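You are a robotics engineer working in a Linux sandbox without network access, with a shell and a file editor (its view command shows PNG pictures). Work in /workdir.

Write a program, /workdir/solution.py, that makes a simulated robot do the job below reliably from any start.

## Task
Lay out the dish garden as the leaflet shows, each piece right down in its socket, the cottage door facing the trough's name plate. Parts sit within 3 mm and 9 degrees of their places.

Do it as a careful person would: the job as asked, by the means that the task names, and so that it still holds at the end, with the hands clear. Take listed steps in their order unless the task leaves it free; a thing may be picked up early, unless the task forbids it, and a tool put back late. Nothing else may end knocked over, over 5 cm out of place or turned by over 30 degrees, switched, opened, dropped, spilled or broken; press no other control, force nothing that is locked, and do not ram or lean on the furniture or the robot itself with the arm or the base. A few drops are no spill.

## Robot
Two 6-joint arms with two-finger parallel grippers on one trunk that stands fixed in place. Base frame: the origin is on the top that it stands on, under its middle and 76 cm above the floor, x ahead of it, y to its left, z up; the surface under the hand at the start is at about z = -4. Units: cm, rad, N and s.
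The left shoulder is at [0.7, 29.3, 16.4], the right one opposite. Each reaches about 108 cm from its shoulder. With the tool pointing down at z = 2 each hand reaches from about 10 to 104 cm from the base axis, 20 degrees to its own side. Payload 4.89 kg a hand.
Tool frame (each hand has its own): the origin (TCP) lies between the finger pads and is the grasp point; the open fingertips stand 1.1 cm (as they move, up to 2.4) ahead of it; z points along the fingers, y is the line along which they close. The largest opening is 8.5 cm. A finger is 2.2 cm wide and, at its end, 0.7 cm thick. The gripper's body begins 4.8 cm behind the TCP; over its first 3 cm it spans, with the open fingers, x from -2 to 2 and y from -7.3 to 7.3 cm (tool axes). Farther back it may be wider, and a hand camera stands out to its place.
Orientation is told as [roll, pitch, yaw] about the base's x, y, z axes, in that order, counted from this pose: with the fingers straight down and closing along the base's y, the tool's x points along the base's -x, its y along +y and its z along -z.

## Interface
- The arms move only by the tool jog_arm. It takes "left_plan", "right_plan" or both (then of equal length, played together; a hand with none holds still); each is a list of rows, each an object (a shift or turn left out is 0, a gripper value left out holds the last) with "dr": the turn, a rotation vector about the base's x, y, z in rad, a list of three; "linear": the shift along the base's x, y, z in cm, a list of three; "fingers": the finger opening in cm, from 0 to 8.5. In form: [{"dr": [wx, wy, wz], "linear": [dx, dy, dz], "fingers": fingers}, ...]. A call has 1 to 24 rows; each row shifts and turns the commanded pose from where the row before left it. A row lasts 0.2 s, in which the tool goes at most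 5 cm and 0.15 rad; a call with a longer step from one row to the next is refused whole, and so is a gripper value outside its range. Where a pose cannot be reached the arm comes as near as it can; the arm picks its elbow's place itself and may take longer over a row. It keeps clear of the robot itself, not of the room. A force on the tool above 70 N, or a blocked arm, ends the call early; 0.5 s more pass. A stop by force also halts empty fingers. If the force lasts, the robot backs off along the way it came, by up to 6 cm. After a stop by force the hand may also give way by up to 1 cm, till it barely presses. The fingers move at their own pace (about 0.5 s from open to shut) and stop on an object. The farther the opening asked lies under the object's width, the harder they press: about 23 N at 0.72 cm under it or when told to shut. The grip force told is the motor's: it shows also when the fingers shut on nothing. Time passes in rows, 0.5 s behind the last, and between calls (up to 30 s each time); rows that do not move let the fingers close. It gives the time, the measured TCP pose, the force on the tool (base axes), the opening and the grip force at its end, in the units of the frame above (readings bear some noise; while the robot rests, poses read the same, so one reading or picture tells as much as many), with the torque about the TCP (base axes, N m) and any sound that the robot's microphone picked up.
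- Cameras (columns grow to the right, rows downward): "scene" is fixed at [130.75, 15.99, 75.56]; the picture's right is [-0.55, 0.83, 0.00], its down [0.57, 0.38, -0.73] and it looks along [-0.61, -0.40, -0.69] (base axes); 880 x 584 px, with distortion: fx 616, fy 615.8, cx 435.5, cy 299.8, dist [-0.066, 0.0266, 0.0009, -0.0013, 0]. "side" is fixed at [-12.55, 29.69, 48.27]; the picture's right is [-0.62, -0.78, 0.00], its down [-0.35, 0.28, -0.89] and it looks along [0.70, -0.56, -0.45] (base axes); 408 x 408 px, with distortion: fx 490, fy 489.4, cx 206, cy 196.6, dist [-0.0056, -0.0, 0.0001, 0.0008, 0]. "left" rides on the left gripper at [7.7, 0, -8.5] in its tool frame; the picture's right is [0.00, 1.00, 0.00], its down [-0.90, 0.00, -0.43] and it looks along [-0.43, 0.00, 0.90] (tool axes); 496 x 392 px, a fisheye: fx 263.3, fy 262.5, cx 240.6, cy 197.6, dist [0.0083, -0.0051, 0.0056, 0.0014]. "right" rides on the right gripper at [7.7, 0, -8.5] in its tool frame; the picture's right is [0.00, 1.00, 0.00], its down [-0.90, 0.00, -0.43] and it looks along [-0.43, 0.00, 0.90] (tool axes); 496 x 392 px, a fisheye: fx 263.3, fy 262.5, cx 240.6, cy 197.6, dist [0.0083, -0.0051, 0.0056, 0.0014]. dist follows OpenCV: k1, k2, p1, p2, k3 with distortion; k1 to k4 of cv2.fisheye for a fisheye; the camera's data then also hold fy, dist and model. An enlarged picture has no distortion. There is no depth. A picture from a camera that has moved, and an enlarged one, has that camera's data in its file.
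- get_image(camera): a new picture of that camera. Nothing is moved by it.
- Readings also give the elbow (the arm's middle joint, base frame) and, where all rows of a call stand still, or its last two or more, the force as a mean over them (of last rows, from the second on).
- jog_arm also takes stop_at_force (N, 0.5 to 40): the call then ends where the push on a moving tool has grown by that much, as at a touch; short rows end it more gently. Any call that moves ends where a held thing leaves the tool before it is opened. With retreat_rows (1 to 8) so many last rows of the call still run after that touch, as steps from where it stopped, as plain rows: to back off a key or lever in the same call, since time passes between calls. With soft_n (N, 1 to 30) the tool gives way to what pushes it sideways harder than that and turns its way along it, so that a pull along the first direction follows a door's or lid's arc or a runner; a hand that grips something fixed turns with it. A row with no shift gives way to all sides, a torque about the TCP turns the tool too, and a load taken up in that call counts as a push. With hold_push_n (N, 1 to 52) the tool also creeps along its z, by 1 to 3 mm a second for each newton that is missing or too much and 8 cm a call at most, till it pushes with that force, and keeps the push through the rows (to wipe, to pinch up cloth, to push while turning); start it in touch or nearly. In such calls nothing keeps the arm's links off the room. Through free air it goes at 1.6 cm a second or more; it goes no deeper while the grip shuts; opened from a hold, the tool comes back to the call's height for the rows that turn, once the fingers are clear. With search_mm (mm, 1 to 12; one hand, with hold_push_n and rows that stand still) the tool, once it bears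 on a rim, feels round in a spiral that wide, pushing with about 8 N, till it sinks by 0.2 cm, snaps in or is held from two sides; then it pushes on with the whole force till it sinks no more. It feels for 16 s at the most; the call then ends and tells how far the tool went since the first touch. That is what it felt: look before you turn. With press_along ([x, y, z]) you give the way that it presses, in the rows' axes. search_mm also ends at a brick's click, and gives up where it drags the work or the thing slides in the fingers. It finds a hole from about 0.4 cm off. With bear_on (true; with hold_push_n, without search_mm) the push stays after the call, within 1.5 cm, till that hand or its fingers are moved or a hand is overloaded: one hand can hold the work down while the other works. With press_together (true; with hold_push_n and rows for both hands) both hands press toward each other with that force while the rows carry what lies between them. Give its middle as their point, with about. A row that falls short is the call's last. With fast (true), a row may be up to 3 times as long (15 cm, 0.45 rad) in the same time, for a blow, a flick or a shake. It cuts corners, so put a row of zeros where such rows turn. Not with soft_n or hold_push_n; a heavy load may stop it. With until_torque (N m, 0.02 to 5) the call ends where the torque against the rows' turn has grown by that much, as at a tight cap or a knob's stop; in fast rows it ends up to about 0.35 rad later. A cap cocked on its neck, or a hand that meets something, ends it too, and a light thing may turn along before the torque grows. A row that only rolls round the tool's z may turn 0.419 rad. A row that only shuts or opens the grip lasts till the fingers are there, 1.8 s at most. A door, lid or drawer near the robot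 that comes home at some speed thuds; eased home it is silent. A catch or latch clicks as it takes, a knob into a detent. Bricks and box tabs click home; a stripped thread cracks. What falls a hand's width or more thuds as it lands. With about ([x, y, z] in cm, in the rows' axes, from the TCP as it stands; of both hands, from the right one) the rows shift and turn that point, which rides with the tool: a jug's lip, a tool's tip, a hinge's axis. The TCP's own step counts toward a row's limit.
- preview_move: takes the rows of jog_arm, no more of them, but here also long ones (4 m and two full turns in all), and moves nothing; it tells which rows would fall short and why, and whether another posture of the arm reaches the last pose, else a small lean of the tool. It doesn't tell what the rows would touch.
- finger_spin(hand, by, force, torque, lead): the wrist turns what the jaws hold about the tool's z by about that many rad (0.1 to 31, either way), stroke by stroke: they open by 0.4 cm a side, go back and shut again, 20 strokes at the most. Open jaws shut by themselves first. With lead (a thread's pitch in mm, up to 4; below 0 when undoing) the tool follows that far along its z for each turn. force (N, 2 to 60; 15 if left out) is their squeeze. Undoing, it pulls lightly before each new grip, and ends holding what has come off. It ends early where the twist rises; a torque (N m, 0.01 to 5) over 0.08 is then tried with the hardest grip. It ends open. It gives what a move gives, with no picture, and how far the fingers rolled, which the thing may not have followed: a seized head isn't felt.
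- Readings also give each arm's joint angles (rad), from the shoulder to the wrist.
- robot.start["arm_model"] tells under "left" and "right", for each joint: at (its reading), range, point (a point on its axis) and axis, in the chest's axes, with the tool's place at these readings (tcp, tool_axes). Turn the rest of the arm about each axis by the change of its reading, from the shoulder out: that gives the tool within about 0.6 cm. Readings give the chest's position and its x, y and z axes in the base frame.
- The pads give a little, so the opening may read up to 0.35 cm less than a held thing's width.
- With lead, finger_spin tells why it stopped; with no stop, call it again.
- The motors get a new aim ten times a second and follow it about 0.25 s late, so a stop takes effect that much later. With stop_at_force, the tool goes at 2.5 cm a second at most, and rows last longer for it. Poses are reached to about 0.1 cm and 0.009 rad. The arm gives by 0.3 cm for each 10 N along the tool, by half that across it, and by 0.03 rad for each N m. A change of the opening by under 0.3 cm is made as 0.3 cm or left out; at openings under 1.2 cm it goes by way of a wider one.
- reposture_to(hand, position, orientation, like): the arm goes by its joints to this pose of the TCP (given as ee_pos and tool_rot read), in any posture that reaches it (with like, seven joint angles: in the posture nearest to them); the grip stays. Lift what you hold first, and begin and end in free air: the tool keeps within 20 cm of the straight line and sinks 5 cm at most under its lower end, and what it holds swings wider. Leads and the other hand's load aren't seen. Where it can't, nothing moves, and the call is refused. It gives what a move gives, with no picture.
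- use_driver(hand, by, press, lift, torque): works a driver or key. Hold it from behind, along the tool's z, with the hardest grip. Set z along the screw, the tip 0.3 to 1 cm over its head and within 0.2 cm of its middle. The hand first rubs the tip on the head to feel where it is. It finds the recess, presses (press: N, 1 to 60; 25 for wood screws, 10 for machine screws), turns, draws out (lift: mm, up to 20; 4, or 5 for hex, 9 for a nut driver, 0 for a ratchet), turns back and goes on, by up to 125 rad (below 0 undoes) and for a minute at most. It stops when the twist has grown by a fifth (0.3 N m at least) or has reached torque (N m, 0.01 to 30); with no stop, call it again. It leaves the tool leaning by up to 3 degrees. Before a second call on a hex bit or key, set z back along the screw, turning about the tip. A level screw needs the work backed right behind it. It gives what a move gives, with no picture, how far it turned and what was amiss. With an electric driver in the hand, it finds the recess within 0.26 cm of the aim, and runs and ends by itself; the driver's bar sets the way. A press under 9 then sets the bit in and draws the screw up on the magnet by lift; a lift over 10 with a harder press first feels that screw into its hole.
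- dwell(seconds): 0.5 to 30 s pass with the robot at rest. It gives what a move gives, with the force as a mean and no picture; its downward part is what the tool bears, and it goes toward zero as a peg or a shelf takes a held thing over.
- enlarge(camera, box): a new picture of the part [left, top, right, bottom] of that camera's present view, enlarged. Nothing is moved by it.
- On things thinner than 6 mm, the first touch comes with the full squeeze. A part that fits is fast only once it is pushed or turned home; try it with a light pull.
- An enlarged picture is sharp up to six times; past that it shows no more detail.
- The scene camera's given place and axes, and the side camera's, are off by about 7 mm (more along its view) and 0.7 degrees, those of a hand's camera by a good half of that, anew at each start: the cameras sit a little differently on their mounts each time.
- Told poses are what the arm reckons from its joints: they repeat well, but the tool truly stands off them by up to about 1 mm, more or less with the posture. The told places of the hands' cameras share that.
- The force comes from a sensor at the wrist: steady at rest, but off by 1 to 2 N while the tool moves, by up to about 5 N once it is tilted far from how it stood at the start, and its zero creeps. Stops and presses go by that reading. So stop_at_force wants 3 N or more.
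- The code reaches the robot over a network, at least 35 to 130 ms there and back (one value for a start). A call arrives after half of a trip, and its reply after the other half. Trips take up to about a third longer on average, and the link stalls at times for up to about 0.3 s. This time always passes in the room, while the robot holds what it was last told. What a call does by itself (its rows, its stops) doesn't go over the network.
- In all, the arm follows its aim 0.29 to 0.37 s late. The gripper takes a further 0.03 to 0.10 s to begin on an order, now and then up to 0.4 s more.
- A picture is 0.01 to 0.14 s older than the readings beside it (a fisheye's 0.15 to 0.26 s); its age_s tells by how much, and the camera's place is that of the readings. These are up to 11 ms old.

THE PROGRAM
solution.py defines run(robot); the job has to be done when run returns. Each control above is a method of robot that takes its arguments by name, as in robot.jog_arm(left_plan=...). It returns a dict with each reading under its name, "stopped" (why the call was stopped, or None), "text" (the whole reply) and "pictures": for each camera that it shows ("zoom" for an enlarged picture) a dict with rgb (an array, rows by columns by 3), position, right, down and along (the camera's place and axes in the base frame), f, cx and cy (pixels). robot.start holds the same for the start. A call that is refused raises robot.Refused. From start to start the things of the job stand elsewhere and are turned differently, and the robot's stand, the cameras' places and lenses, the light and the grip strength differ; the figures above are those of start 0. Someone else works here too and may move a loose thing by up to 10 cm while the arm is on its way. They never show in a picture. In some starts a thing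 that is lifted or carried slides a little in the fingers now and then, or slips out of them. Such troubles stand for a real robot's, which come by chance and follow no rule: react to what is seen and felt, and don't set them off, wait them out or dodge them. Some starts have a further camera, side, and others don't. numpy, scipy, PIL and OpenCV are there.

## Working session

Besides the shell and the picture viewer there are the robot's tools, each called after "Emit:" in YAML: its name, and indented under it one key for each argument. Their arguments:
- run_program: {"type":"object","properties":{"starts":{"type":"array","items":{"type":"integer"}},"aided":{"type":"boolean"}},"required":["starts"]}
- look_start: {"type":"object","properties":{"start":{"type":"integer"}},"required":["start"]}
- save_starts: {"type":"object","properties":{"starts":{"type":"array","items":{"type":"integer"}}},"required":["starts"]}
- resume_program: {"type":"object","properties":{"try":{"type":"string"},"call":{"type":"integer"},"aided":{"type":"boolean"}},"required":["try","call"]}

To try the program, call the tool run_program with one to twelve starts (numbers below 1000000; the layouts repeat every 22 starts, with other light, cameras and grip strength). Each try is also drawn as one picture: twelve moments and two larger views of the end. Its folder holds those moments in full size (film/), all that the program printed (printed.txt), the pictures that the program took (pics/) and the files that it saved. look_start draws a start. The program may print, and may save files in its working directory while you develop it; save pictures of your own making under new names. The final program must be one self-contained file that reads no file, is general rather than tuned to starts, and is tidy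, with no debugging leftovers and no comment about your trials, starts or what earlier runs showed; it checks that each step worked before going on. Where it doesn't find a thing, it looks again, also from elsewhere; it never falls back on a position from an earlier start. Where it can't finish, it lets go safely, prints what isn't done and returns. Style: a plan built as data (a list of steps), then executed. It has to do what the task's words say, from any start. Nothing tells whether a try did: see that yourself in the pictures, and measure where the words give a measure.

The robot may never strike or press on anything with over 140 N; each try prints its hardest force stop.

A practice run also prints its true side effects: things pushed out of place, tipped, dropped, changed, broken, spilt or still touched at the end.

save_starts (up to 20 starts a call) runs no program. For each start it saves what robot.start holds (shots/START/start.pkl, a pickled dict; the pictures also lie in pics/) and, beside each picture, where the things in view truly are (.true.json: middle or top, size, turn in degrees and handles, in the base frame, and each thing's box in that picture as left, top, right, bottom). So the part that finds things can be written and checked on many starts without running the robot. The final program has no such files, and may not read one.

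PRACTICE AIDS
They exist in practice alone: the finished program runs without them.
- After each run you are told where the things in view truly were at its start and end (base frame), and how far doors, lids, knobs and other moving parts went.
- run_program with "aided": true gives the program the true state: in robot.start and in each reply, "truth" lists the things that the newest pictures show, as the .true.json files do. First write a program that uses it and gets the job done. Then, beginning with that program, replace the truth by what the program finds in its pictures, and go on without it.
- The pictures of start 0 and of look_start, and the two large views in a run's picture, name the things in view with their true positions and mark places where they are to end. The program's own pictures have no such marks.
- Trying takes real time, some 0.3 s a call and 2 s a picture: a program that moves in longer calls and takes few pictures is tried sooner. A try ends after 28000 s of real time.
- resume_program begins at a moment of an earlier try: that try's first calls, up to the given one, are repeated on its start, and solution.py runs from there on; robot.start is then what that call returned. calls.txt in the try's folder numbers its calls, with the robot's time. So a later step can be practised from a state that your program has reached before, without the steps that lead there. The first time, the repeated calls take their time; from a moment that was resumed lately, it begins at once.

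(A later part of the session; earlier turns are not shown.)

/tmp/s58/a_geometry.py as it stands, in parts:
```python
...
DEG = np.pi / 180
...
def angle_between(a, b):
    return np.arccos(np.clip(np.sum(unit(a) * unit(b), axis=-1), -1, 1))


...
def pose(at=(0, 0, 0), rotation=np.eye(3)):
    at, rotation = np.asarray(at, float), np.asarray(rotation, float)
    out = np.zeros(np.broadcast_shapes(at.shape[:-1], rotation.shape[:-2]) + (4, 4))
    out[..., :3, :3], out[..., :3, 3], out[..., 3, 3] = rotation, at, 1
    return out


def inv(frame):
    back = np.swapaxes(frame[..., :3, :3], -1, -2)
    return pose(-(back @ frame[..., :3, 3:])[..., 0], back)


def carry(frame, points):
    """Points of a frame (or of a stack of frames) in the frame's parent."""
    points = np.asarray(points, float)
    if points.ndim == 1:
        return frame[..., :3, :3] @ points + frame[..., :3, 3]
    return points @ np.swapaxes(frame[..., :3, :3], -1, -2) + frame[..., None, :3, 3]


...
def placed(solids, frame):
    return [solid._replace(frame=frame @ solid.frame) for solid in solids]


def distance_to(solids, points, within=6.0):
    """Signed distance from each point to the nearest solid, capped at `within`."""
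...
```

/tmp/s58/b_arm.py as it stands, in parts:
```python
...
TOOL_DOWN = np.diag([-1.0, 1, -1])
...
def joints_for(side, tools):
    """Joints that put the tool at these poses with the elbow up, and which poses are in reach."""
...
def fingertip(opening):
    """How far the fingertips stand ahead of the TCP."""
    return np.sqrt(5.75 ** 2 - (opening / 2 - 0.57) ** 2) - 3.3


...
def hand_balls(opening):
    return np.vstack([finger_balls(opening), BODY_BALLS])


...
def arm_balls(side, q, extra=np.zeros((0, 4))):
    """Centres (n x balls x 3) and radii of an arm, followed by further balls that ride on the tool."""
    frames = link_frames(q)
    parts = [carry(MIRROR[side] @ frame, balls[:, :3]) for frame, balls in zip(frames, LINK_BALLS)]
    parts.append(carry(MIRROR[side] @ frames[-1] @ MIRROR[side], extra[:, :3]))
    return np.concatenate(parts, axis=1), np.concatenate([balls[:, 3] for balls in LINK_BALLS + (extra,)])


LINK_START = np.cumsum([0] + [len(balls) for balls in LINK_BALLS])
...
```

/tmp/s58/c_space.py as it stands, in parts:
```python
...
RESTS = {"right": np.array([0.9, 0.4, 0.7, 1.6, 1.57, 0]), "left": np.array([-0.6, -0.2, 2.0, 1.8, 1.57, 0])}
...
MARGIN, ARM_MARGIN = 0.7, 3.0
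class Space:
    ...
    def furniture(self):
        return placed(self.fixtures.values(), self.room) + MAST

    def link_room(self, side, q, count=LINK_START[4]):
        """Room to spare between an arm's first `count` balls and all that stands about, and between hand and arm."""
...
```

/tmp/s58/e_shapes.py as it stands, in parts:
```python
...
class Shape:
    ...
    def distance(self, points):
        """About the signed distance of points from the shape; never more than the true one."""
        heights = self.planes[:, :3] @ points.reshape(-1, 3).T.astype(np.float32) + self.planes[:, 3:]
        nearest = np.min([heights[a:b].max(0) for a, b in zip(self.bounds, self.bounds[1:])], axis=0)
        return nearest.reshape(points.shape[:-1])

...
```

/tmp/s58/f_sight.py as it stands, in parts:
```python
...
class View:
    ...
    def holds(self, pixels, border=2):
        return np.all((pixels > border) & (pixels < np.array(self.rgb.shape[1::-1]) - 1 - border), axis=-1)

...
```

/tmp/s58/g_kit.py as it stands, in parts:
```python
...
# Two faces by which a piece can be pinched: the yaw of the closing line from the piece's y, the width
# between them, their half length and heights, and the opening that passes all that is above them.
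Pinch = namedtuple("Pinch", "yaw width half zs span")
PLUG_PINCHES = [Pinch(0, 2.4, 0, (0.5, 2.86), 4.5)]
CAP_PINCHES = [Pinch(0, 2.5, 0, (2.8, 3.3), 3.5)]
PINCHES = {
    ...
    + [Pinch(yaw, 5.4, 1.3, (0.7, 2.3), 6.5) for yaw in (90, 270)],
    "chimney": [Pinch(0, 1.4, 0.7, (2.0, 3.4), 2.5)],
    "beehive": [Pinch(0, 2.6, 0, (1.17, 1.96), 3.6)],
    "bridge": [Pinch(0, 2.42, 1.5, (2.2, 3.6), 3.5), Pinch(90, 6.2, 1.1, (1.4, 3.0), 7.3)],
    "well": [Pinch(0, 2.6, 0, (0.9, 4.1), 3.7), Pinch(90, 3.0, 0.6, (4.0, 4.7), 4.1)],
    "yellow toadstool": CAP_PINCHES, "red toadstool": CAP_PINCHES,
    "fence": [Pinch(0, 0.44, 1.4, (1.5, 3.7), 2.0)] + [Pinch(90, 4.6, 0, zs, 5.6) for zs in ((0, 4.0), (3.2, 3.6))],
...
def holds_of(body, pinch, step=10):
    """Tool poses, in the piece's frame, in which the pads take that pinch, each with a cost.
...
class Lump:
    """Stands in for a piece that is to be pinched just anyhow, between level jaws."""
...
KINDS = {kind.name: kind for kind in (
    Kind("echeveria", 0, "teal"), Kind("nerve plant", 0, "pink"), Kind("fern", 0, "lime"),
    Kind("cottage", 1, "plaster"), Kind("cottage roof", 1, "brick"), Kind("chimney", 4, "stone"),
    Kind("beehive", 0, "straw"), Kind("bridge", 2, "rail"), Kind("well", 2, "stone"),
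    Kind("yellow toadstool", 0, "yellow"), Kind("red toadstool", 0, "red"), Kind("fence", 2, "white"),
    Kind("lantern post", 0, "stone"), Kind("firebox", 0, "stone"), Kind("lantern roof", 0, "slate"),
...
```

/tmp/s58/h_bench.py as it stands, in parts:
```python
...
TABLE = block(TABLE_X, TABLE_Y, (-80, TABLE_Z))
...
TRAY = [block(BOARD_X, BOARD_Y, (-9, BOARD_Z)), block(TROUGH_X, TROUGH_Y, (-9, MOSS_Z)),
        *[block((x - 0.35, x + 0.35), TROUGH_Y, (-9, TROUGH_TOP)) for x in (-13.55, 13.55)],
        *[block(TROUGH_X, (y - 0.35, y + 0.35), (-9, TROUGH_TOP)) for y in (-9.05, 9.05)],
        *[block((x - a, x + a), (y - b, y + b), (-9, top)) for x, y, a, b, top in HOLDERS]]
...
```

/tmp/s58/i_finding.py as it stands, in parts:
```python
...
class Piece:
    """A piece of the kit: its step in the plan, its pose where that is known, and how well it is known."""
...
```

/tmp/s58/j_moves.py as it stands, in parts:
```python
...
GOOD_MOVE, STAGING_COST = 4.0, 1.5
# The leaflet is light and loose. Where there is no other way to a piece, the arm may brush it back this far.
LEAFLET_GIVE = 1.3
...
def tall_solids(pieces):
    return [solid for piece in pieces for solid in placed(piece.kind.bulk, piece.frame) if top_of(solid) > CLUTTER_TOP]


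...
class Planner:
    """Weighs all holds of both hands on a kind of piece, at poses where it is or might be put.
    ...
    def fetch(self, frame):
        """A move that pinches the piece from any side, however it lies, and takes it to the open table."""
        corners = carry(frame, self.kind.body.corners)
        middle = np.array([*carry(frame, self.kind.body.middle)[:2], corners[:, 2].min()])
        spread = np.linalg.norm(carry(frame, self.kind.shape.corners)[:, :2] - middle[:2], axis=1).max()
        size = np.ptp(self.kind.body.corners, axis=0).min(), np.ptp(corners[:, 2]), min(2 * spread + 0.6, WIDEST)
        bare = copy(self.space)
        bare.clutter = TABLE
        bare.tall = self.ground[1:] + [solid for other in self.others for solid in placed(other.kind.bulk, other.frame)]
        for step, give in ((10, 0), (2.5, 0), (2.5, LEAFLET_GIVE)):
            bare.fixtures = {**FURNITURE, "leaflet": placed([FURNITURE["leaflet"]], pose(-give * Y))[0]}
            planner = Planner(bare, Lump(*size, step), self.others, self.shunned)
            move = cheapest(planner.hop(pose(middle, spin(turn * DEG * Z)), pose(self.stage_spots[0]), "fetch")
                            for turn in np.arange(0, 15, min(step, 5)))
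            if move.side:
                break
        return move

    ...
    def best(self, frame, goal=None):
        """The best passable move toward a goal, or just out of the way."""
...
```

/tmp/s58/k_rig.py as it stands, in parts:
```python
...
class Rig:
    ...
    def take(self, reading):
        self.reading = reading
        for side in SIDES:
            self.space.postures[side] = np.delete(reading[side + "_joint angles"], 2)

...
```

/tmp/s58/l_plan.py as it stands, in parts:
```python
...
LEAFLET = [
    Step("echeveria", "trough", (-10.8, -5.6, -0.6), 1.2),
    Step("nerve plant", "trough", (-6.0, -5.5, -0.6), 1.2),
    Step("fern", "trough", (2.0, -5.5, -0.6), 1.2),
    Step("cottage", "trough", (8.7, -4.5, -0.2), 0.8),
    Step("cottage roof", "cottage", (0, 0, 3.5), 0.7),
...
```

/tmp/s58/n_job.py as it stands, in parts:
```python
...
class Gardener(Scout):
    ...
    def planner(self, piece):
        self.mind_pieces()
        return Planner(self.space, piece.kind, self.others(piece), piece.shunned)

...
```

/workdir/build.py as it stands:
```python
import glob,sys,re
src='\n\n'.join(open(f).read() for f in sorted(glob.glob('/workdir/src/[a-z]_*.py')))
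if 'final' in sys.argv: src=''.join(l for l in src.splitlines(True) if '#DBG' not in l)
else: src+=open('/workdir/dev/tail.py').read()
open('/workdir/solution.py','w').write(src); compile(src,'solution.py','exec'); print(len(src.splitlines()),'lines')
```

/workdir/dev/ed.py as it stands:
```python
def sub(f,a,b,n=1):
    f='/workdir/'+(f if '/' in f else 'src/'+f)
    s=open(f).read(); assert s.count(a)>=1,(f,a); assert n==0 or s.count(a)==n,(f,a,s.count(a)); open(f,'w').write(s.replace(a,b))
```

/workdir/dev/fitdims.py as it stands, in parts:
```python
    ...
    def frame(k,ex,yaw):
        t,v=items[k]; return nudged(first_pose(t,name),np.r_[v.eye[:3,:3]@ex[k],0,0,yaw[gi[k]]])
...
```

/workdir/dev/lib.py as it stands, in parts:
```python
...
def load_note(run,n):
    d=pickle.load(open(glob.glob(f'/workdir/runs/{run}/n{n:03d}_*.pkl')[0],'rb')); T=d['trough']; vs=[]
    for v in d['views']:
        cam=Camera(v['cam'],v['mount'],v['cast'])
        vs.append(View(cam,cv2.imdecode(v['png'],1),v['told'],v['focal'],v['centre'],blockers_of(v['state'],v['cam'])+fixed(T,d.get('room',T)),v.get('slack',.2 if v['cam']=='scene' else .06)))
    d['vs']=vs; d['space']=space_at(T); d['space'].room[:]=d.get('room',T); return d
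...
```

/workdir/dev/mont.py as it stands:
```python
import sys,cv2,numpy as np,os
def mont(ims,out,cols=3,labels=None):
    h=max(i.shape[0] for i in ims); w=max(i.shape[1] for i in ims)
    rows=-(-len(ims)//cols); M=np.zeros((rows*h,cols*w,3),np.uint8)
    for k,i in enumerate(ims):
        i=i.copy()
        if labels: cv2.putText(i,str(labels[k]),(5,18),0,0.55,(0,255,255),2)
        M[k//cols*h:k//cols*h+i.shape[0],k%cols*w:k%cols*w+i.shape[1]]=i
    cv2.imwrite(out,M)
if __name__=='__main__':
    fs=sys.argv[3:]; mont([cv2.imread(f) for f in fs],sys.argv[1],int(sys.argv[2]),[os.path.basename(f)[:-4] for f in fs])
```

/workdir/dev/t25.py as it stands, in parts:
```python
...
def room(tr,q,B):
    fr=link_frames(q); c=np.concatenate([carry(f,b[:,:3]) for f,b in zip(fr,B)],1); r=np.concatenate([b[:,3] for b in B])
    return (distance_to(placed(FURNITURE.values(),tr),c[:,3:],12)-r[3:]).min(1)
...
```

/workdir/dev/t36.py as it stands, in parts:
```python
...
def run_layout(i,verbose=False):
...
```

```bash
cd /workdir/dev; cat > t95.py <<'E'
from lib import *
run,name='030_start30','beehive'
for n in map(int,sys.argv[1:]):
    d=load_note(run,n); sp=d['space']; sp.postures={k:v.copy() for k,v in RESTS.items()}
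    P=[Piece(KINDS[k],s,f) for (k,f,_),s in zip(d['pieces'],LEAFLET)]; p=[p for p in P if p.kind.name==name][0]; p.frame=d['frame']
    oth=[o for o in P if o is not p and o.frame is not None]; sp.tall=tall_solids(oth)
    st=d['state']; high=pose(st['right_ee_pos'],Rotation.from_euler('xyz',st['right_tool_rot']).as_matrix()@TOOL_DOWN); op=st['right_opening']
    o=sp.trough[:3,3]; print(n,'high',high[:3,3]-o,'z',high[:3,2],'y',high[:3,1],'open',op,'piece',p.middle-o,p.frame[:3,2])
    hb=hand_balls(op)
    for z in np.arange(2,-2.6,-0.5):
        t=high.copy(); t[2,3]=z; pts=carry(t,hb[:,:3]); q,ok=joints_for('right',t)
        g=lambda s:round(float((distance_to(s,pts,20)-hb[:,3]).min()),2)
        c,rr=arm_balls('right',q[0]); u,v=LINK_START[1],LINK_START[5] if len(LINK_START)>5 else None
        print(z,'tray',g(placed(TRAY,sp.trough)),'table',g(placed([TABLE],sp.room)),'furn',g(sp.furniture()),'own',round(float((p.kind.shape.distance(carry(inv(p.frame),pts))-hb[:,3]).min()),2),'arm',round(float((distance_to(sp.furniture()[:-2],c[:,u:v],20)-rr[u:v]).min()),1))
E
python t95.py 78 83 88 95; sed -n 1,20p ../src/h_bench.py; sed -n 66,82p ../src/h_bench.py; awk '$1>234 && $1<240' ../runs/030_start30/calls.txt
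```

```text
78 high [ 11.59 -16.78   7.96] z [-0.24 -0.6  -0.77] y [ 0.92 -0.38  0.01] open 4.8 piece [ 11.28 -17.43  -2.8 ] [-0.9   0.33 -0.29]
2.0 tray 1.95 table 3.67 furn 0.77 own 1.69 arm 7.6
1.5 tray 1.55 table 3.17 furn 0.53 own 1.21 arm 7.3
1.0 tray 1.18 table 2.67 furn 0.28 own 0.75 arm 7.1
0.5 tray 0.88 table 2.17 furn 0.03 own 0.61 arm 6.8
0.0 tray 0.52 table 1.67 furn -0.21 own 0.46 arm 6.6
-0.5 tray 0.16 table 1.17 furn -0.42 own 0.37 arm 6.3
-1.0 tray -0.07 table 0.67 furn -0.54 own 0.29 arm 6.1
-1.5 tray -0.26 table 0.17 furn -0.79 own 0.37 arm 5.8
-2.0 tray -0.53 table -0.33 furn -0.89 own 0.45 arm 5.6
-2.5 tray -0.64 table -0.83 furn -0.89 own 0.46 arm 5.3
83 high [ 11.5  -16.89   8.06] z [-0.18 -0.58 -0.79] y [-0.95  0.3  -0.  ] open 4.8 piece [ 11.23 -17.32  -2.82] [-0.9   0.33 -0.29]
2.0 tray 2.51 table 3.66 furn 0.44 own 1.7 arm 7.1
1.5 tray 2.03 table 3.16 furn 0.19 own 1.22 arm 6.8
1.0 tray 1.55 table 2.66 furn -0.05 own 0.83 arm 6.6
0.5 tray 1.08 table 2.16 furn -0.3 own 0.68 arm 6.3
0.0 tray 0.67 table 1.66 furn -0.42 own 0.54 arm 6.1
-0.5 tray 0.43 table 1.16 furn -0.66 own 0.34 arm 5.9
-1.0 tray 0.09 table 0.66 furn -0.88 own 0.23 arm 5.6
-1.5 tray -0.03 table 0.16 furn -0.88 own 0.26 arm 5.4
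-2.0 tray -0.32 table -0.34 furn -0.88 own 0.41 arm 5.1
-2.5 tray -0.55 table -0.84 furn -0.88 own 0.48 arm 4.9
88 high [ 11.23 -17.25   8.09] z [-0.16 -0.39 -0.91] y [ 0.93 -0.38 -0.  ] open 4.8 piece [ 11.28 -17.42  -2.81] [-0.9   0.33 -0.28]
2.0 tray 2.43 table 3.61 furn 0.37 own 1.59 arm 4.1
1.5 tray 1.93 table 3.11 furn 0.12 own 1.11 arm 3.8
1.0 tray 1.44 table 2.61 furn -0.12 own 0.63 arm 3.6
0.5 tray 0.94 table 2.11 furn -0.37 own 0.43 arm 3.3
0.0 tray 0.45 table 1.61 furn -0.62 own 0.29 arm 3.1
-0.5 tray 0.07 table 1.11 furn -0.7 own 0.24 arm 2.8
-1.0 tray -0.03 table 0.61 furn -0.94 own 0.35 arm 2.6
-1.5 tray -0.2 table 0.11 furn -1.13 own 0.46 arm 2.3
-2.0 tray -0.39 table -0.39 furn -1.13 own 0.6 arm 2.1
-2.5 tray -0.54 table -0.89 furn -1.07 own 0.54 arm 1.9
95 high [ 11.56 -16.81   7.98] z [-0.25 -0.59 -0.77] y [-0.92  0.38  0.  ] open 4.8 piece [ 11.22 -17.3   -2.85] [-0.9   0.33 -0.29]
2.0 tray 2.5 table 3.68 furn 0.76 own 1.72 arm 7.5
1.5 tray 2.0 table 3.18 furn 0.51 own 1.24 arm 7.2
1.0 tray 1.51 table 2.68 furn 0.27 own 0.84 arm 7.0
0.5 tray 1.02 table 2.18 furn 0.02 own 0.69 arm 6.7
0.0 tray 0.54 table 1.68 furn -0.22 own 0.55 arm 6.5
-0.5 tray 0.18 table 1.18 furn -0.46 own 0.37 arm 6.3
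-1.0 tray -0.05 table 0.68 furn -0.55 own 0.22 arm 6.0
-1.5 tray -0.24 table 0.18 furn -0.79 own 0.27 arm 5.8
-2.0 tray -0.52 table -0.32 furn -0.92 own 0.37 arm 5.5
-2.5 tray -0.75 table -0.82 furn -0.92 own 0.59 arm 5.3
# ---------------------------------------------------------------- the trough, its board, and what hides them

ROUND_SOCKETS = [(-10.8, -5.6, 1.2), (-6.0, -5.5, 1.2), (2.0, -5.5, 1.2), (-10.6, 0.0, 0.5), (-5.2, 1.2, 0.3),
                 (-0.4, 1.2, 0.3), (11.0, 1.4, 0.35), (-10.1, 5.8, 0.5), (-5.6, 6.2, 0.35),
                 (1.8, 6.6, 0.3), (5.8, 6.6, 0.3), (8.0, 6.6, 0.3), (12.0, 6.6, 0.3)]
SQUARE_SOCKETS = [(8.7, -4.5, 2.31, 1.81), (4.7, 1.7, 1.31, 1.31)]
RING_Z, RING_WIDTH = 0.665, 0.383
# The blocks on the board that the kit came in: middle, half sizes and top.
HOLDERS = [(-47.25, -12.5, 1.15, 1.15, -1.8), (-39.25, -12.5, 2.0, 2.0, -2.0), (-47.25, 1.9, 3.25, 0.86, -1.8),
           (-39.25, 1.9, 2.86, 0.86, -1.8), (-39.25, -5.2, 2.86, 0.86, -1.8), (-39.25, 9.0, 1.85, 1.85, -2.0),
           (-31.25, 9.0, 0.97, 0.97, -1.8), (-31.25, 1.9, 1.15, 1.15, -1.8), (-31.25, -5.2, 0.97, 0.97, -1.8),
           (20.8, 9.0, 1.15, 1.15, -1.8), (20.8, -5.2, 1.85, 1.85, -2.0), (20.8, -12.5, 1.85, 1.85, -2.0)]
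TABLE = block(TABLE_X, TABLE_Y, (-80, TABLE_Z))
BELOW_SOCKETS = block(TROUGH_X, TROUGH_Y, (-9, -0.4))
TRAY = [block(BOARD_X, BOARD_Y, (-9, BOARD_Z)), block(TROUGH_X, TROUGH_Y, (-9, MOSS_Z)),
        *[block((x - 0.35, x + 0.35), TROUGH_Y, (-9, TROUGH_TOP)) for x in (-13.55, 13.55)],
        *[block(TROUGH_X, (y - 0.35, y + 0.35), (-9, TROUGH_TOP)) for y in (-9.05, 9.05)],
        *[block((x - a, x + a), (y - b, y + b), (-9, top)) for x, y, a, b, top in HOLDERS]]



def within(points, xs, ys, border=0.0):
    return ((np.abs(points[..., 0] - np.mean(xs)) < np.ptp(xs) / 2 + border)
            & (np.abs(points[..., 1] - np.mean(ys)) < np.ptp(ys) / 2 + border))


def impassable(space):
    """The solids that no piece can be inside of."""
    return space.furniture() + placed([TABLE], space.room) + placed([TRAY[0], BELOW_SOCKETS], space.trough)


def ground_under(trough, points):
    """The height of the table, the board or the moss under points."""
    local = carry(inv(trough), points)
    return np.select([within(local, TROUGH_X, TROUGH_Y), within(local, BOARD_X, BOARD_Y)], [MOSS_Z, BOARD_Z], TABLE_Z)


235 592.6 s enlarge
236 613.2 s jog_arm
237 617.3 s jog_arm
238 618.6 s jog_arm
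239 620.4 s jog_arm
```

```bash
cd /workdir; for d in runs/024_* runs/025_* runs/030_*; do s=${d##*start}; awk -v s=$s -v L=$((s%22)) '/ move /{m=$0} / gripped /{ if (match(m,/cost [0-9.]+/)) {c=substr(m,RSTART+5,RLENGTH-5); if (c+0>6.5 || m ~ /fetch/) {sub(/^.* move /,"",m); last=m; print "L" L, "s" s, m, "| grip", $5} else last=""} } /SETBACK/{ if (last!="") {x=$0; sub(/^.*SETBACK/,"",x); print "L" L, "s" s, "     ->", x; last=""} }' $d/out.txt; done | sort -s -k1,1V | cut -c1-135
```

```text
L0 s88 fern right fetch w2.40 cost 2.5 tilts 50/50 cam low tip-foot [-0.57  0.5   1.84]  | grip 3.48
L0 s110 fern right fetch w2.40 cost 2.1 tilts 40/40 cam low tip-foot [0.22 0.69 1.83]  | grip 5.62
L0 s110      ->  fern it slipped out of the fingers  
L0 s110 fern right fetch w2.40 cost 7.4 tilts 40/40 cam up tip-foot [ 0.45 -0.43  1.18]  | grip 3.27
L0 s110      ->  fern it slipped out of the fingers  
L3 s69 nerve plant right stage w2.40 cost 6.8 tilts 35/30 cam low tip-foot [-0.08  0.03  2.32]  | grip 2.37
L6 s72 firebox right fetch w2.32 cost 6.8 tilts 50/50 cam up tip-foot [ 0.14 -0.13  0.92]  | grip 2.28
L6 s72 nerve plant right fetch w2.40 cost 3.0 tilts 20/20 cam low tip-foot [0.15 0.46 0.85]  | grip 2.35
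L6 s94 firebox right fetch w2.32 cost 5.2 tilts 50/50 cam up tip-foot [ 0.7  -0.2   1.64]  | grip 2.29
L6 s94 nerve plant right stage w2.40 cost 7.8 tilts 20/20 cam low tip-foot [0.27 0.73 1.18]  | grip 2.18
L6 s28 firebox right fetch w2.32 cost 5.1 tilts 50/50 cam up tip-foot [ 0.61 -0.41  1.64]  | grip 2.28
L6 s28 nerve plant right stage w2.40 cost 6.7 tilts 20/20 cam low tip-foot [0.2  0.43 1.24]  | grip 2.32
L8 s30 beehive right stage w2.60 cost 7.6 tilts 27/40 cam low tip-foot [ 0.03 -0.01  2.38]  | grip 2.56
L8 s30      ->  beehive it slipped out of the fingers  
L8 s30 beehive right fetch w2.60 cost 5.7 tilts 35/35 cam up tip-foot [-0.36  0.83  1.88]  | grip 0.00
L8 s30      ->  beehive the fingers closed on nothing  
L8 s96 beehive right stage w2.60 cost 7.8 tilts 27/40 cam low tip-foot [-0.19  0.04  2.19]  | grip 2.56
L10 s76 lantern roof left fetch w2.21 cost 1.8 tilts 20/20 cam low tip-foot [0.89 0.14 0.69]  | grip 3.38
L11 s77 nerve plant right fetch w2.40 cost 1.4 tilts 40/40 cam low tip-foot [0.17 0.4  2.14]  | grip 2.45
L11 s77 fern right fetch w2.40 cost 3.0 tilts 40/40 cam up tip-foot [ 0.14 -0.43  2.12]  | grip 3.19
L11 s99 nerve plant right fetch w2.40 cost 1.5 tilts 40/40 cam low tip-foot [0.24 0.35 2.14]  | grip 2.35
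L11 s99 fern right fetch w2.40 cost 3.0 tilts 40/40 cam up tip-foot [ 0.12 -0.44  2.12]  | grip 3.25
L13 s211 lantern roof left fetch w2.21 cost 1.8 tilts 40/40 cam low tip-foot [ 0.03 -0.81  0.95]  | grip 3.36
L14 s102 cottage right fetch w3.62 cost 1.4 tilts 30/30 cam low tip-foot [-0.02  0.97  2.55]  | grip 4.60
L14 s102 cottage right fetch w3.62 cost 1.5 tilts 30/30 cam low tip-foot [0.02 0.97 2.55]  | grip 4.60
L16 s104 bridge right stage w6.20 cost 7.4 tilts 51/10 cam low tip-foot [-0.   -0.1   1.61]  | grip 6.20
L16 s104 bridge left stage w6.20 cost 7.5 tilts 24/20 cam up tip-foot [-0.    0.58  1.77]  | grip 6.20
L17 s105 well left fetch w2.60 cost 1.0 tilts 40/40 cam low tip-foot [-0.73 -0.17  3.  ]  | grip 5.63
L19 s85 fern right fetch w2.40 cost 5.3 tilts 45/45 cam low tip-foot [0.   0.   1.29]  | grip 2.33
L19 s85 firebox right fetch w2.32 cost 2.5 tilts 33/32 cam low tip-foot [ 0.13 -0.02  0.87]  | grip 2.28
L19 s107 lantern post right stage w2.40 cost 8.5 tilts 67/40 cam low tip-foot [-0.44  0.35  0.73]  | grip 2.36
L19 s129 fern right fetch w2.40 cost 5.4 tilts 42/42 cam low tip-foot [-0.   -0.    1.29]  | grip 2.32
L19 s129 fern right fetch w2.40 cost 3.5 tilts 48/48 cam low tip-foot [ 0.26 -0.17  1.31]  | grip 2.20
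L19 s129      ->  fern it slipped out of the fingers  
L21 s109 echeveria right stage w2.40 cost 9.0 tilts 24/70 cam up tip-foot [ 0.2  -0.06  2.24]  | grip 2.35
```

```bash
cd /workdir; cat dev/t36.py; cat src/e_shapes.py | sed -n 1,60p
```

```text
exec(open('/workdir/dev/lib.py').read())
def goals():
    G={}; out=[]
    for s in PLAN: g=np.array(s.foot)+G.get(s.on,0); G[s.piece]=g; out.append(g)
    return out
rng=np.random.default_rng(0)
def skin(k):
    E=k.body.corners[k.body.ends]; return (E[:,None,0]+np.linspace(0,1,9)[:,None]*(E[:,None,1]-E[:,None,0])).reshape(-1,3)
def true_pieces(i):
    T=truth(i); T=T if len([t for t in T if 'leaflet' not in t['name']])==16 else T+truth(i+22); T=[t for t in T if 'leaflet' not in t['name']]; out=[]; used=[]
    tr=pose(O+[*stand(i),0]); G=placed([TABLE]+TRAY,tr)
    for s in PLAN:
        name=s.piece
        t=next(t for t in T if (kname(t)==name or kname(t)=='toadstool' and 'toad' in name and 'toad' in t['name']) and not any(t is u for u in used)); used.append(t)
        k=KINDS[name]; R=spin((t['yaw']+180)*DEG*Z); f=pose(t['centre']-R@[0,0,t['size'][2]/2],R)
        if t['tilt']>3:
            c=[]
            for h in rng.permutation(np.arange(0,360,15))*DEG:
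                for s_ in ([0] if not k.repeats else np.arange(0,360,15)*DEG):
                    R=spin(h*Z)@spin(t['tilt']*DEG*Y)@spin(s_*Z)
                    if k.repeats and t['tilt']<60 and abs((yaw_of(pose(rotation=R))/DEG-t['yaw'])%180-90)<80: continue
                    f=pose(t['centre']-R@[0,0,t['size'][2]/2],R); d=distance_to(G,carry(f,skin(k))).min(); c.append((round(abs(d)/.15),len(c),f))
            f=min(c,key=lambda e:e[:2])[2]
        out.append(Piece(k,s,f,t['tilt']<=3))
    return out
def tall(sp,P,but=None): sp.tall=[s for o in P if o is not but for s in placed(o.kind.bulk,o.frame) if top_of(s)>CLUTTER_TOP]
def describe(sp,side,path):
    if not path: return 'NOROUTE'
    q=np.vstack([np.linspace(a,b,20) for a,b in zip(path,path[1:])]); p=tool_at(side,q)[:,:3,3]-sp.room[:3,3]
    return f"n{len(path)} len {np.linalg.norm(np.diff(p,axis=0),axis=1).sum():.0f}/{np.linalg.norm(p[0]-p[-1]):.0f} top {p[:,2].max():.0f}"
def run_layout(i,verbose=False):
    tr=pose(O+[*stand(i),0]); sp=space_at(tr); P=true_pieces(i); t00=time.time()
    sp.postures={k:v.copy() for k,v in RESTS.items()}; cur='right'; stats=[]
    for p,at in zip(P,goals()):
        for hop in range(4):
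            tall(sp,P); t0=time.time(); pl=Planner(sp,p.kind,[o for o in P if o is not p],[]); m=pl.best(p.frame,tr@pose(at)); tp=time.time()-t0
            if not m.side: print(i,'   NONE',p.kind.name,p.middle-tr[:3,3],round(tilt_of(p.frame)/DEG),f'{tp:.0f}s',flush=True); break
            goal=m.put@inv(m.take)@p.frame; staged=m.purpose!='seat'; side=m.side
            bad=''
            if side!=cur:
                if not sp.route(cur,RESTS[cur]): bad+=' NOREST'
                sp.postures[cur]=RESTS[cur].copy(); cur=side
            sp.riding[side]=coarse_hand_balls(m.pinch.span); a=describe(sp,side,sp.route(side,m.postures[0])); sp.postures[side]=m.postures[0]
            tall(sp,P,p); sp.loaded=side; sp.riding[side]=np.vstack([coarse_hand_balls(m.pinch.width),[*carry(inv(m.take),p.middle),p.kind.shape.radius-.6]])
            b=describe(sp,side,sp.route(side,m.postures[2])); sp.loaded=None; sp.riding[side]=coarse_hand_balls(m.pinch.span); sp.postures[side]=m.postures[2]
            room=sp.link_room(side,m.postures).min(); stats.append(b)
            if verbose or m.purpose=='fetch' or bad or 'NO' in a+b or room<0 or m.cost>5.5 or time.time()-t0>6 or int(b.split('len ')[1].split('/')[0])>75:
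                print(f"{i} {p.kind.name:13.13s} {(p.middle-tr[:3,3])[:2].round(0)} t{tilt_of(p.frame)/DEG:.0f} {side[0]} w{m.pinch.width:.1f} c{m.cost:.1f} {angle_between(m.take[:3,2],-Z)/DEG:.0f}/{angle_between(m.put[:3,2],-Z)/DEG:.0f} {'%s %.0f'%(m.purpose,tilt_of(goal)/DEG) if staged else ''} room {room:.1f} {'NOAPPROACH' if 'NO' in a else ''} carry {b}{bad} {tp:.0f}+{time.time()-t0-tp:.0f}s",flush=True)
            p.frame=goal
            if not staged: break
        p.frame=tr@pose(at)
    print(i,f'cpu {time.time()-t00:.0f} detours',sum(not s.startswith('n2') for s in stats),flush=True)
if __name__=='__main__':
    for i in map(int,sys.argv[1:]): run_layout(i)
# ---------------------------------------------------------------- shapes

Part = namedtuple("Part", "paint corners")


def lathe(paint, profile, at=(0, 0), sides=24):
    """A convex part turned about an upright axis; the profile lists (radius, z)."""
    angles = np.arange(sides) * 2 * np.pi / sides
    corners = [[at[0] + r * np.cos(a), at[1] + r * np.sin(a), z] for r, z in profile for a in angles]
    return Part(paint, np.array(corners))


def stack(paint, profile, at=(0, 0)):
    """A convex part through level rectangles; the profile lists (half length, half width, z)."""
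    corners = [[at[0] + i * x, at[1] + j * y, z] for x, y, z in profile for i in (-1, 1) for j in (-1, 1)]
    return Part(paint, np.array(corners))


def cuboid(paint, xs, ys, zs):
    return Part(paint, np.array([[x, y, z] for x in xs for y in ys for z in zs], float))


def arch(paint, half_span, ys, zs, rise, segments=6):
    """A bowed beam along x, as a row of convex parts; zs are its bottom and top at the ends."""
    xs = np.linspace(-half_span, half_span, segments + 1)
    return [Part(paint, np.array([[x, y, z + rise * (1 - (x / half_span) ** 2)] for x in ends for y in ys for z in zs]))
            for ends in zip(xs, xs[1:])]


class Shape:
    """A rigid thing made of painted convex parts, of which `mark` is the telltale paint.

    Nothing on a plain one can be mistaken for a piece.
    """

    def __init__(self, parts, mark=WOOD, plain=False):
        self.parts, self.mark, self.plain = parts, mark, plain
        self.corners = np.vstack([part.corners for part in parts])
        planes, ends, faces, first = [], [], [], 0
        for part in parts:
            hull = ConvexHull(part.corners)
            planes.append(hull.equations[np.unique(hull.equations.round(4) + 0.0, axis=0, return_index=True)[1]])
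            face, corner = np.nonzero(hull.neighbors > np.arange(len(hull.neighbors))[:, None])
            pair = np.stack([hull.equations[face], hull.equations[hull.neighbors[face, corner]]], axis=1)
            bent = np.sum(pair[:, 0, :3] * pair[:, 1, :3], axis=1) < 0.9999
            ends.append(first + hull.simplices[face[:, None], (corner[:, None] + [1, 2]) % 3][bent])
            faces.append(pair[bent])
            first += len(part.corners)
        self.planes = np.vstack(planes).astype(np.float32)
        self.bounds = np.cumsum([0] + [len(group) for group in planes])
        self.ends, self.faces = np.vstack(ends), np.vstack(faces)
        self.sharp = np.sum(self.faces[:, 0, :3] * self.faces[:, 1, :3], axis=1) < np.cos(0.45)
        self.paints = np.array([PAINT_NAMES.index(part.paint) for part in parts] + [NOTHING])
        self.middle = (self.corners.min(0) + self.corners.max(0)) / 2
        self.radius = np.linalg.norm(self.corners - self.middle, axis=1).max()

    def cast(self, origin, rays, swell=0.0):
        """How far each ray goes till it meets the shape, and the part that it meets (-1 for none)."""
        slope = self.planes[:, :3] @ rays.T.astype(np.float32)
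        slope[slope == 0] = 1e-9
```

```bash
cd /workdir/dev; cat > t96.py <<'E'
from lib import *
run,name='030_start30','beehive'
k=KINDS[name]; k.holds.append(holds_of(k.body,Pinch(0,1.0,0,(0.2,1.17),2.0))); print([ (len(h.tools),h.costs.min().round(2)) for h in k.holds])
for n in map(int,sys.argv[1:]):
    d=load_note(run,n); sp=d['space']; sp.postures={k:v.copy() for k,v in RESTS.items()}
    P=[Piece(KINDS[k],s,f) for (k,f,_),s in zip(d['pieces'],LEAFLET)]; p=[p for p in P if p.kind.name==name][0]; p.frame=d['frame']
    oth=[o for o in P if o is not p and o.frame is not None]; sp.tall=tall_solids(oth)
    t0=time.time(); m=Planner(sp,p.kind,oth,[]).best(p.frame,sp.trough@pose(p.step.foot)); o=sp.trough[:3,3]
    print(n,p.middle-o,p.frame[:3,2],m.side,m.purpose,m.cost,m.pinch,round(time.time()-t0))
    if m.side: print('   ',m.take[:3,3]-o,m.take[:3,2],m.take[:3,1],carry(inv(p.frame)@m.take,[0,0,fingertip(m.pinch.width)]))
E
python t96.py 71 78 100
```

```text
[(578, np.float64(0.0)), (24, np.float64(0.55))]
71 [ 13.42 -20.74  -2.68] [ 0.04 -0.96 -0.28] right stage 7.830610632701648 Pinch(yaw=0, width=2.6, half=0, zs=(1.17, 1.96), span=3.6) 6
    [ 13.86 -20.04  -0.67] [-0.18 -0.42 -0.89] [ 0.96  0.12 -0.25] [ 0.03 -0.01  2.38]
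78 [ 11.28 -17.43  -2.8 ] [-0.9   0.33 -0.29] right stage 8.764498309770417 Pinch(yaw=0, width=1.0, half=0, zs=(0.2, 1.17), span=2.0) 7
    [ 13.31 -17.61  -0.13] [ 0.01 -0.28 -0.96] [-0.4  -0.88  0.25] [ 0.33  0.12 -0.17]
100 [  9.85 -22.59  -2.7 ] [-0.52 -0.8  -0.28] None None inf None 45
```

```bash
cd /workdir/dev; cat > t97.py <<'E'
from lib import *
import t36
for i in map(int,sys.argv[1:]): t36.run_layout(i,True)
E
python - <<'E'
s=open('t36.py').read()
s=s.replace("room {room:.1f} ","room {room:.1f} leaf {(distance_to(sp.furniture(),carry(m.take,hand_balls(m.pinch.span)[:,:3]),9)-hand_balls(m.pinch.span)[:,3]).min():.1f} ")
open('t36.py','w').write(s)
E
mkdir -p plans; (SRC=/workdir/snap/src_10 python t97.py $(seq 0 2 21) > plans/a0.txt 2>&1 & SRC=/workdir/snap/src_10 python t97.py $(seq 1 2 21) > plans/a1.txt 2>&1; wait); cat plans/a0.txt plans/a1.txt | grep -E "fetch|NONE|NO" | cut -c1-150
```

```text
6    NONE firebox [ 29.5  -14.83  -2.8 ] 0 23s
8 beehive       [ 13. -21.] t106 r w2.6 c1.3 30/30 fetch 106 room 0.5 leaf 0.9  carry n3 len 56/53 top 14 11+2s
3 nerve plant   [26. 20.] t87 l w2.4 c1.0 40/40 fetch 87 room 0.7 leaf 5.3  carry n4 len 42/40 top 11 10+0s
11 fern          [29.  7.] t86 r w2.4 c3.5 40/40 fetch 86 room 0.9 leaf 3.8  carry n4 len 47/45 top 12 12+0s
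19 firebox       [29. -9.] t0 r w2.3 c2.7 33/32 fetch 0 room -0.1 leaf 4.1  carry n3 len 54/53 top 11 17+0s
```

```bash
cd /workdir/dev; cat > t98.py <<'E'
from lib import *
import re
def cases(tags):
    out=[]
    for run in sorted(r for t in tags for r in glob.glob(f'/workdir/runs/{t}_*')):
        L=open(run+'/out.txt').read().splitlines()
        for a,b in zip(L,L[1:]):
            m=re.match(r' *(\d+) t\d+ c\d+ confirm (.*?) q ',a); c=re.search(r'move .* (fetch|stage|seat) .*cost ([\d.]+)',b)
            if m and c and (c[1]=='fetch' or float(c[2])>6.5): out.append((run[14:],int(m[1]),m[2]))
    return out
def setup(run,n,name):
    d=load_note(run,n); sp=d['space']; sp.postures={k:v.copy() for k,v in RESTS.items()}
    P=[Piece(KINDS[k],s,f,seated=st) for (k,f,st),s in zip(d['pieces'],LEAFLET)]
    p=min((p for p in P if p.kind.name==name and p.frame is not None),key=lambda p:np.linalg.norm(p.frame[:3,3]-d['frame'][:3,3])); p.frame=d['frame']
    oth=[o for o in P if o is not p and o.frame is not None]; sp.tall=tall_solids(oth)
    def place(p):
        s=next((o for o in P if o.kind.name==p.step.on),None); return (place(s) if s else sp.trough)@pose(p.step.foot)
    early=not any(o.seated for o in P) and p is not P[0]
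    return sp,p,oth,None if early else place(p)
def show(sp,p,m):
    if not m.side: return 'NONE'
    hb=hand_balls(m.pinch.span); leaf=(distance_to(sp.furniture(),carry(m.take,hb[:,:3]),9)-hb[:,3]).min()
    y=m.take[:3,1]; ext=np.ptp(carry(p.frame,p.kind.body.corners)@y)
    return f"{m.side[0]} {m.purpose} w{m.pinch.width:.1f}/{ext:.1f} c{m.cost:.1f} t{angle_between(m.take[:3,2],-Z)/DEG:.0f} hand {leaf:.1f} arm {sp.link_room(m.side,m.postures[:2]).min()+MARGIN:.1f}"
if __name__=='__main__':
    k=int(sys.argv[1])
    for run,n,name in cases(['024','025','030'])[k::2]:
        sp,p,oth,goal=setup(run,n,name); t0=time.time()
        m=Planner(sp,p.kind,oth,[]).best(p.frame,goal)
        print(f"L{int(run[9:])%22:02d} {run[9:]:>3} {n:3d} {name[:10]:10} {(p.middle-sp.room[:3,3])[:2].round(0)} {'early' if goal is None else ''}",show(sp,p,m),f'{time.time()-t0:.0f}s',flush=True)
E
(SRC=/workdir/snap/src_10 python t98.py 0 > plans/r0.txt 2>&1 & SRC=/workdir/snap/src_10 python t98.py 1 > plans/r1.txt 2>&1; wait); cat plans/r0.txt plans/r1.txt | sort > plans/old.txt; cat plans/old.txt
```

```text
L00  88  35 fern       [ 23. -21.] early r fetch w2.4/3.6 c2.8 t50 hand 5.6 arm 0.5 2s
L00 110  26 fern       [ 23. -21.] early r fetch w2.4/3.6 c2.4 t40 hand 5.3 arm 0.1 2s
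L00 110  33 fern       [ 26. -19.] early r fetch w2.4/3.5 c6.4 t40 hand 4.7 arm 0.0 2s
L03  69  30 nerve plan [26. 20.]  r stage w2.4/2.4 c7.1 t35 hand 4.2 arm 5.8 9s
L06  28  30 firebox    [ 30. -15.] early r fetch w2.3/2.3 c5.5 t50 hand 2.6 arm -1.9 16s
L06  28  41 nerve plan [ 12. -20.]  r stage w2.4/2.4 c6.8 t20 hand 0.3 arm 0.2 9s
L06  72  39 firebox    [ 29. -15.] early r fetch w2.3/2.3 c7.2 t50 hand 3.1 arm -2.5 16s
L06  72  50 nerve plan [ 12. -20.]  r fetch w2.4/2.4 c3.2 t20 hand 0.3 arm 0.3 13s
L06  94  30 firebox    [ 30. -15.] early r fetch w2.3/2.3 c5.5 t50 hand 2.7 arm -2.0 19s
L06  94  45 nerve plan [ 12. -20.]  r stage w2.4/2.4 c8.1 t20 hand 0.3 arm 0.6 12s
L08  30  71 beehive    [ 13. -21.]  r stage w2.6/2.6 c7.8 t27 hand 0.7 arm 1.0 6s
L08  30  78 beehive    [ 11. -17.]  r fetch w2.6/4.1 c2.8 t32 hand -0.7 arm 4.9 31s
L08  30  83 beehive    [ 11. -17.]  r fetch w2.6/4.1 c2.8 t32 hand -0.7 arm 5.0 31s
L08  30  88 beehive    [ 11. -17.]  r fetch w2.6/4.1 c2.8 t32 hand -0.7 arm 4.9 34s
L08  30  93 beehive    [ 11. -17.]  r fetch w2.6/4.1 c2.7 t32 hand -0.7 arm 4.8 31s
L08  30  95 beehive    [ 11. -17.]  r fetch w2.6/4.1 c2.8 t32 hand -0.7 arm 5.0 31s
L08  96  72 beehive    [ 13. -21.]  r stage w2.6/2.6 c8.1 t27 hand 0.8 arm 1.3 5s
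L10  76 152 lantern ro [-53.  -5.]  l fetch w2.2/3.4 c2.3 t30 hand 6.0 arm 2.2 14s
L11  77  23 nerve plan [ 23. -20.] early r fetch w2.4/3.2 c1.7 t40 hand 6.2 arm 0.9 2s
L11  77  28 fern       [29.  7.] early r fetch w2.4/3.3 c3.3 t40 hand 3.4 arm 1.5 2s
L11  99  45 nerve plan [ 23. -20.] early r fetch w2.4/3.2 c1.8 t40 hand 6.1 arm 0.8 2s
L11  99  50 fern       [29.  6.] early r fetch w2.4/3.3 c3.3 t40 hand 3.4 arm 1.5 1s
L13 211 167 lantern ro [-47. -18.]  l fetch w2.2/3.4 c2.3 t40 hand 6.7 arm 0.8 14s
L14 102  49 cottage    [-40. -20.]  r fetch w3.6/4.8 c1.8 t30 hand 1.3 arm 1.7 16s
L14 102  50 cottage    [-40. -20.]  r fetch w3.6/4.8 c1.8 t30 hand 1.3 arm 1.7 15s
L16 104  81 bridge     [-51.  -9.]  r stage w6.2/6.2 c6.7 t52 hand 0.9 arm 0.9 7s
L16 104  83 bridge     [-51.  -9.]  l stage w6.2/6.2 c7.4 t24 hand 1.5 arm 0.1 7s
L16 104  86 bridge     [-51.  -9.]  r stage w6.2/6.2 c6.6 t51 hand 1.0 arm 0.7 6s
L16 104  88 bridge     [-51.  -9.]  l stage w6.2/6.2 c7.4 t24 hand 1.5 arm 0.1 7s
L17 105  99 well       [-53. -30.]  l fetch w2.6/5.9 c1.6 t40 hand 2.6 arm 2.0 11s
L19  85  22 fern       [ 26. -20.] early r fetch w2.4/2.4 c5.7 t45 hand 6.1 arm 0.2 15s
L19  85 147 firebox    [29. -9.]  r fetch w2.3/2.3 c2.8 t33 hand 4.1 arm 0.6 17s
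L19 107 152 lantern po [-29.   7.]  r stage w2.4/2.4 c8.7 t67 hand 6.7 arm 2.7 4s
L19 129  23 fern       [ 26. -20.] early r fetch w2.4/2.4 c5.7 t42 hand 6.1 arm 0.1 15s
L19 129  55 fern       [31. -1.]  r fetch w2.4/3.6 c3.8 t48 hand 2.3 arm -2.4 17s
L21 109  23 echeveria  [-51. -21.]  l stage w2.4/2.4 c7.7 t35 hand 6.6 arm 0.7 11s
```

```bash
cd /workdir/dev; cat ed.py; python - <<'E'
from ed import sub
sub('g_kit.py','CAP_PINCHES = [Pinch(0, 2.5, 0, (2.8, 3.3), 3.5)]','TOADSTOOL_PINCHES = [Pinch(0, 2.5, 0, (2.8, 3.3), 3.5), Pinch(0, 1.1, 0, (1.15, 1.8), 3.5)]')
sub('g_kit.py','"yellow toadstool": CAP_PINCHES, "red toadstool": CAP_PINCHES,','"yellow toadstool": TOADSTOOL_PINCHES, "red toadstool": TOADSTOOL_PINCHES,')
sub('g_kit.py','[Pinch(0, 1.4, 0.7, (2.0, 3.4), 2.5)]','[Pinch(0, 1.4, 0.7, (2.0, 3.4), 2.5), Pinch(0, 1.0, 0.5, (0.2, 2.0), 2.5)]')
sub('g_kit.py','[Pinch(0, 2.6, 0, (1.17, 1.96), 3.6)]','[Pinch(0, 2.6, 0, (1.17, 1.96), 3.6), Pinch(0, 1.0, 0, (0.2, 1.17), 3.6)]')
sub('g_kit.py','''Pinch(90, 3.0, 0.6, (4.0, 4.7), 4.1)],''','''Pinch(90, 3.0, 0.6, (4.0, 4.7), 4.1),
             Pinch(90, 2.6, 1.3, (0.25, 0.9), 4.1)],''')
sub('j_moves.py','''            planner = Planner(bare, Lump(*size, step), self.others, self.shunned)
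''','''            planner = copy(self)
            planner.space, planner.kind, planner.known = bare, Lump(*size, step), {}
''')
sub('j_moves.py','the arm may brush it back this far.','the forearm may brush it back this far.')
E
(python t98.py 0 > plans/r0.txt 2>&1 & python t98.py 1 > plans/r1.txt 2>&1; wait); cat plans/r0.txt plans/r1.txt | sort > plans/new.txt; diff <(sed 's/ [0-9]*s$//' plans/old.txt) <(sed 's/ [0-9]*s$//' plans/new.txt)
```

```text
def sub(f,a,b,n=1):
    f='/workdir/'+(f if '/' in f else 'src/'+f)
    s=open(f).read(); assert s.count(a)>=1,(f,a); assert n==0 or s.count(a)==n,(f,a,s.count(a)); open(f,'w').write(s.replace(a,b))
12,16c12,16
< L08  30  78 beehive    [ 11. -17.]  r fetch w2.6/4.1 c2.8 t32 hand -0.7 arm 4.9
< L08  30  83 beehive    [ 11. -17.]  r fetch w2.6/4.1 c2.8 t32 hand -0.7 arm 5.0
< L08  30  88 beehive    [ 11. -17.]  r fetch w2.6/4.1 c2.8 t32 hand -0.7 arm 4.9
< L08  30  93 beehive    [ 11. -17.]  r fetch w2.6/4.1 c2.7 t32 hand -0.7 arm 4.8
< L08  30  95 beehive    [ 11. -17.]  r fetch w2.6/4.1 c2.8 t32 hand -0.7 arm 5.0
---
> L08  30  78 beehive    [ 11. -17.]  NONE
> L08  30  83 beehive    [ 11. -17.]  NONE
> L08  30  88 beehive    [ 11. -17.]  NONE
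> L08  30  93 beehive    [ 11. -17.]  NONE
> L08  30  95 beehive    [ 11. -17.]  NONE
```

```bash
cd /workdir/dev; (python t97.py $(seq 0 2 21) > plans/b0.txt 2>&1 & python t97.py $(seq 1 2 21) > plans/b1.txt 2>&1; wait); diff <(cat plans/a0.txt plans/a1.txt | sed 's/ carry.*//' | grep -v cpu) <(cat plans/b0.txt plans/b1.txt | sed 's/ carry.*//' | grep -v cpu) | grep '^[<>]' | cut -c1-110 | head -60
```

```text
< 0 red toadstool [-57.  -5.] t163 r w2.5 c6.6 53/20 stage 90 room 1.1 leaf 1.2 
> 0 red toadstool [-57.  -5.] t163 r w1.1 c6.5 64/10 stage 90 room 1.9 leaf 0.6 
< 6    NONE firebox [ 29.5  -14.83  -2.8 ] 0 23s
> 6    NONE firebox [ 29.5  -14.83  -2.8 ] 0 26s
< 8 beehive       [ 13. -21.] t106 r w2.6 c1.3 30/30 fetch 106 room 0.5 leaf 0.9 
< 8 beehive       [-14.  25.] t106 r w2.6 c5.0 36/70  room 0.9 leaf 6.7 
> 8 beehive       [ 13. -21.] t106 r w1.0 c8.6 30/10 stage 90 room 1.1 leaf 1.1 
> 8 beehive       [-12.  25.] t90 r w2.6 c3.7 20/70  room 0.9 leaf 6.7 
< 17 well          [-46. -22.] t90 l w3.0 c4.4 20/20 stage 90 room 0.3 leaf 3.6 
< 17 well          [-12.  23.] t90 l w3.0 c1.7 40/50  room 5.1 leaf 6.7 
< 17 yellow toadst [-38.   6.] t0 l w2.5 c0.7 20/20  room 5.0 leaf 6.7 
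> 17 well          [-46. -22.] t90 l w2.6 c4.4 20/20 stage 90 room 1.6 leaf 3.0 
> 17 well          [-11.  25.] t90 r w3.0 c1.5 30/60  room 5.1 leaf 6.7 
> 17 yellow toadst [-38.   6.] t0 l w2.5 c0.8 20/20  room 4.9 leaf 6.7 
```

```bash
cd /workdir/dev; python - <<'E'
from ed import sub
sub('g_kit.py','Pinch(0, 1.0, 0, (0.2, 1.17), 3.6)]','Pinch(0, 1.0, 0, (0.2, 1.17), 2.0)]')
sub('g_kit.py','and the opening that passes all that is above them.','and the opening with which the fingers come down past them.')
E
cat > t99.py <<'E'
from t98 import *
for run,n,name in [('030_start30',k,'beehive') for k in map(int,sys.argv[1:])]:
    sp,p,oth,goal=setup(run,n,name); print(n,show(sp,p,Planner(sp,p.kind,oth,[]).best(p.frame,goal)),flush=True)
E
(python t99.py 71 78 83 & python t99.py 88 93 95; wait); cd ..; awk 'length>120' src/*.py | grep -v DBG; cp -r src snap/src_11; python build.py
```

```text
71 r stage w2.6/2.6 c7.8 t27 hand 0.7 arm 1.0
88 r stage w1.0/2.6 c8.8 t16 hand 1.3 arm 0.3
78 r stage w1.0/2.6 c8.8 t16 hand 1.3 arm 0.3
93 r stage w1.0/2.6 c8.9 t16 hand 1.2 arm 0.3
83 r stage w1.0/2.6 c8.7 t16 hand 1.2 arm 0.4
95 r stage w1.0/2.6 c8.8 t16 hand 1.2 arm 0.4
2593 lines
```

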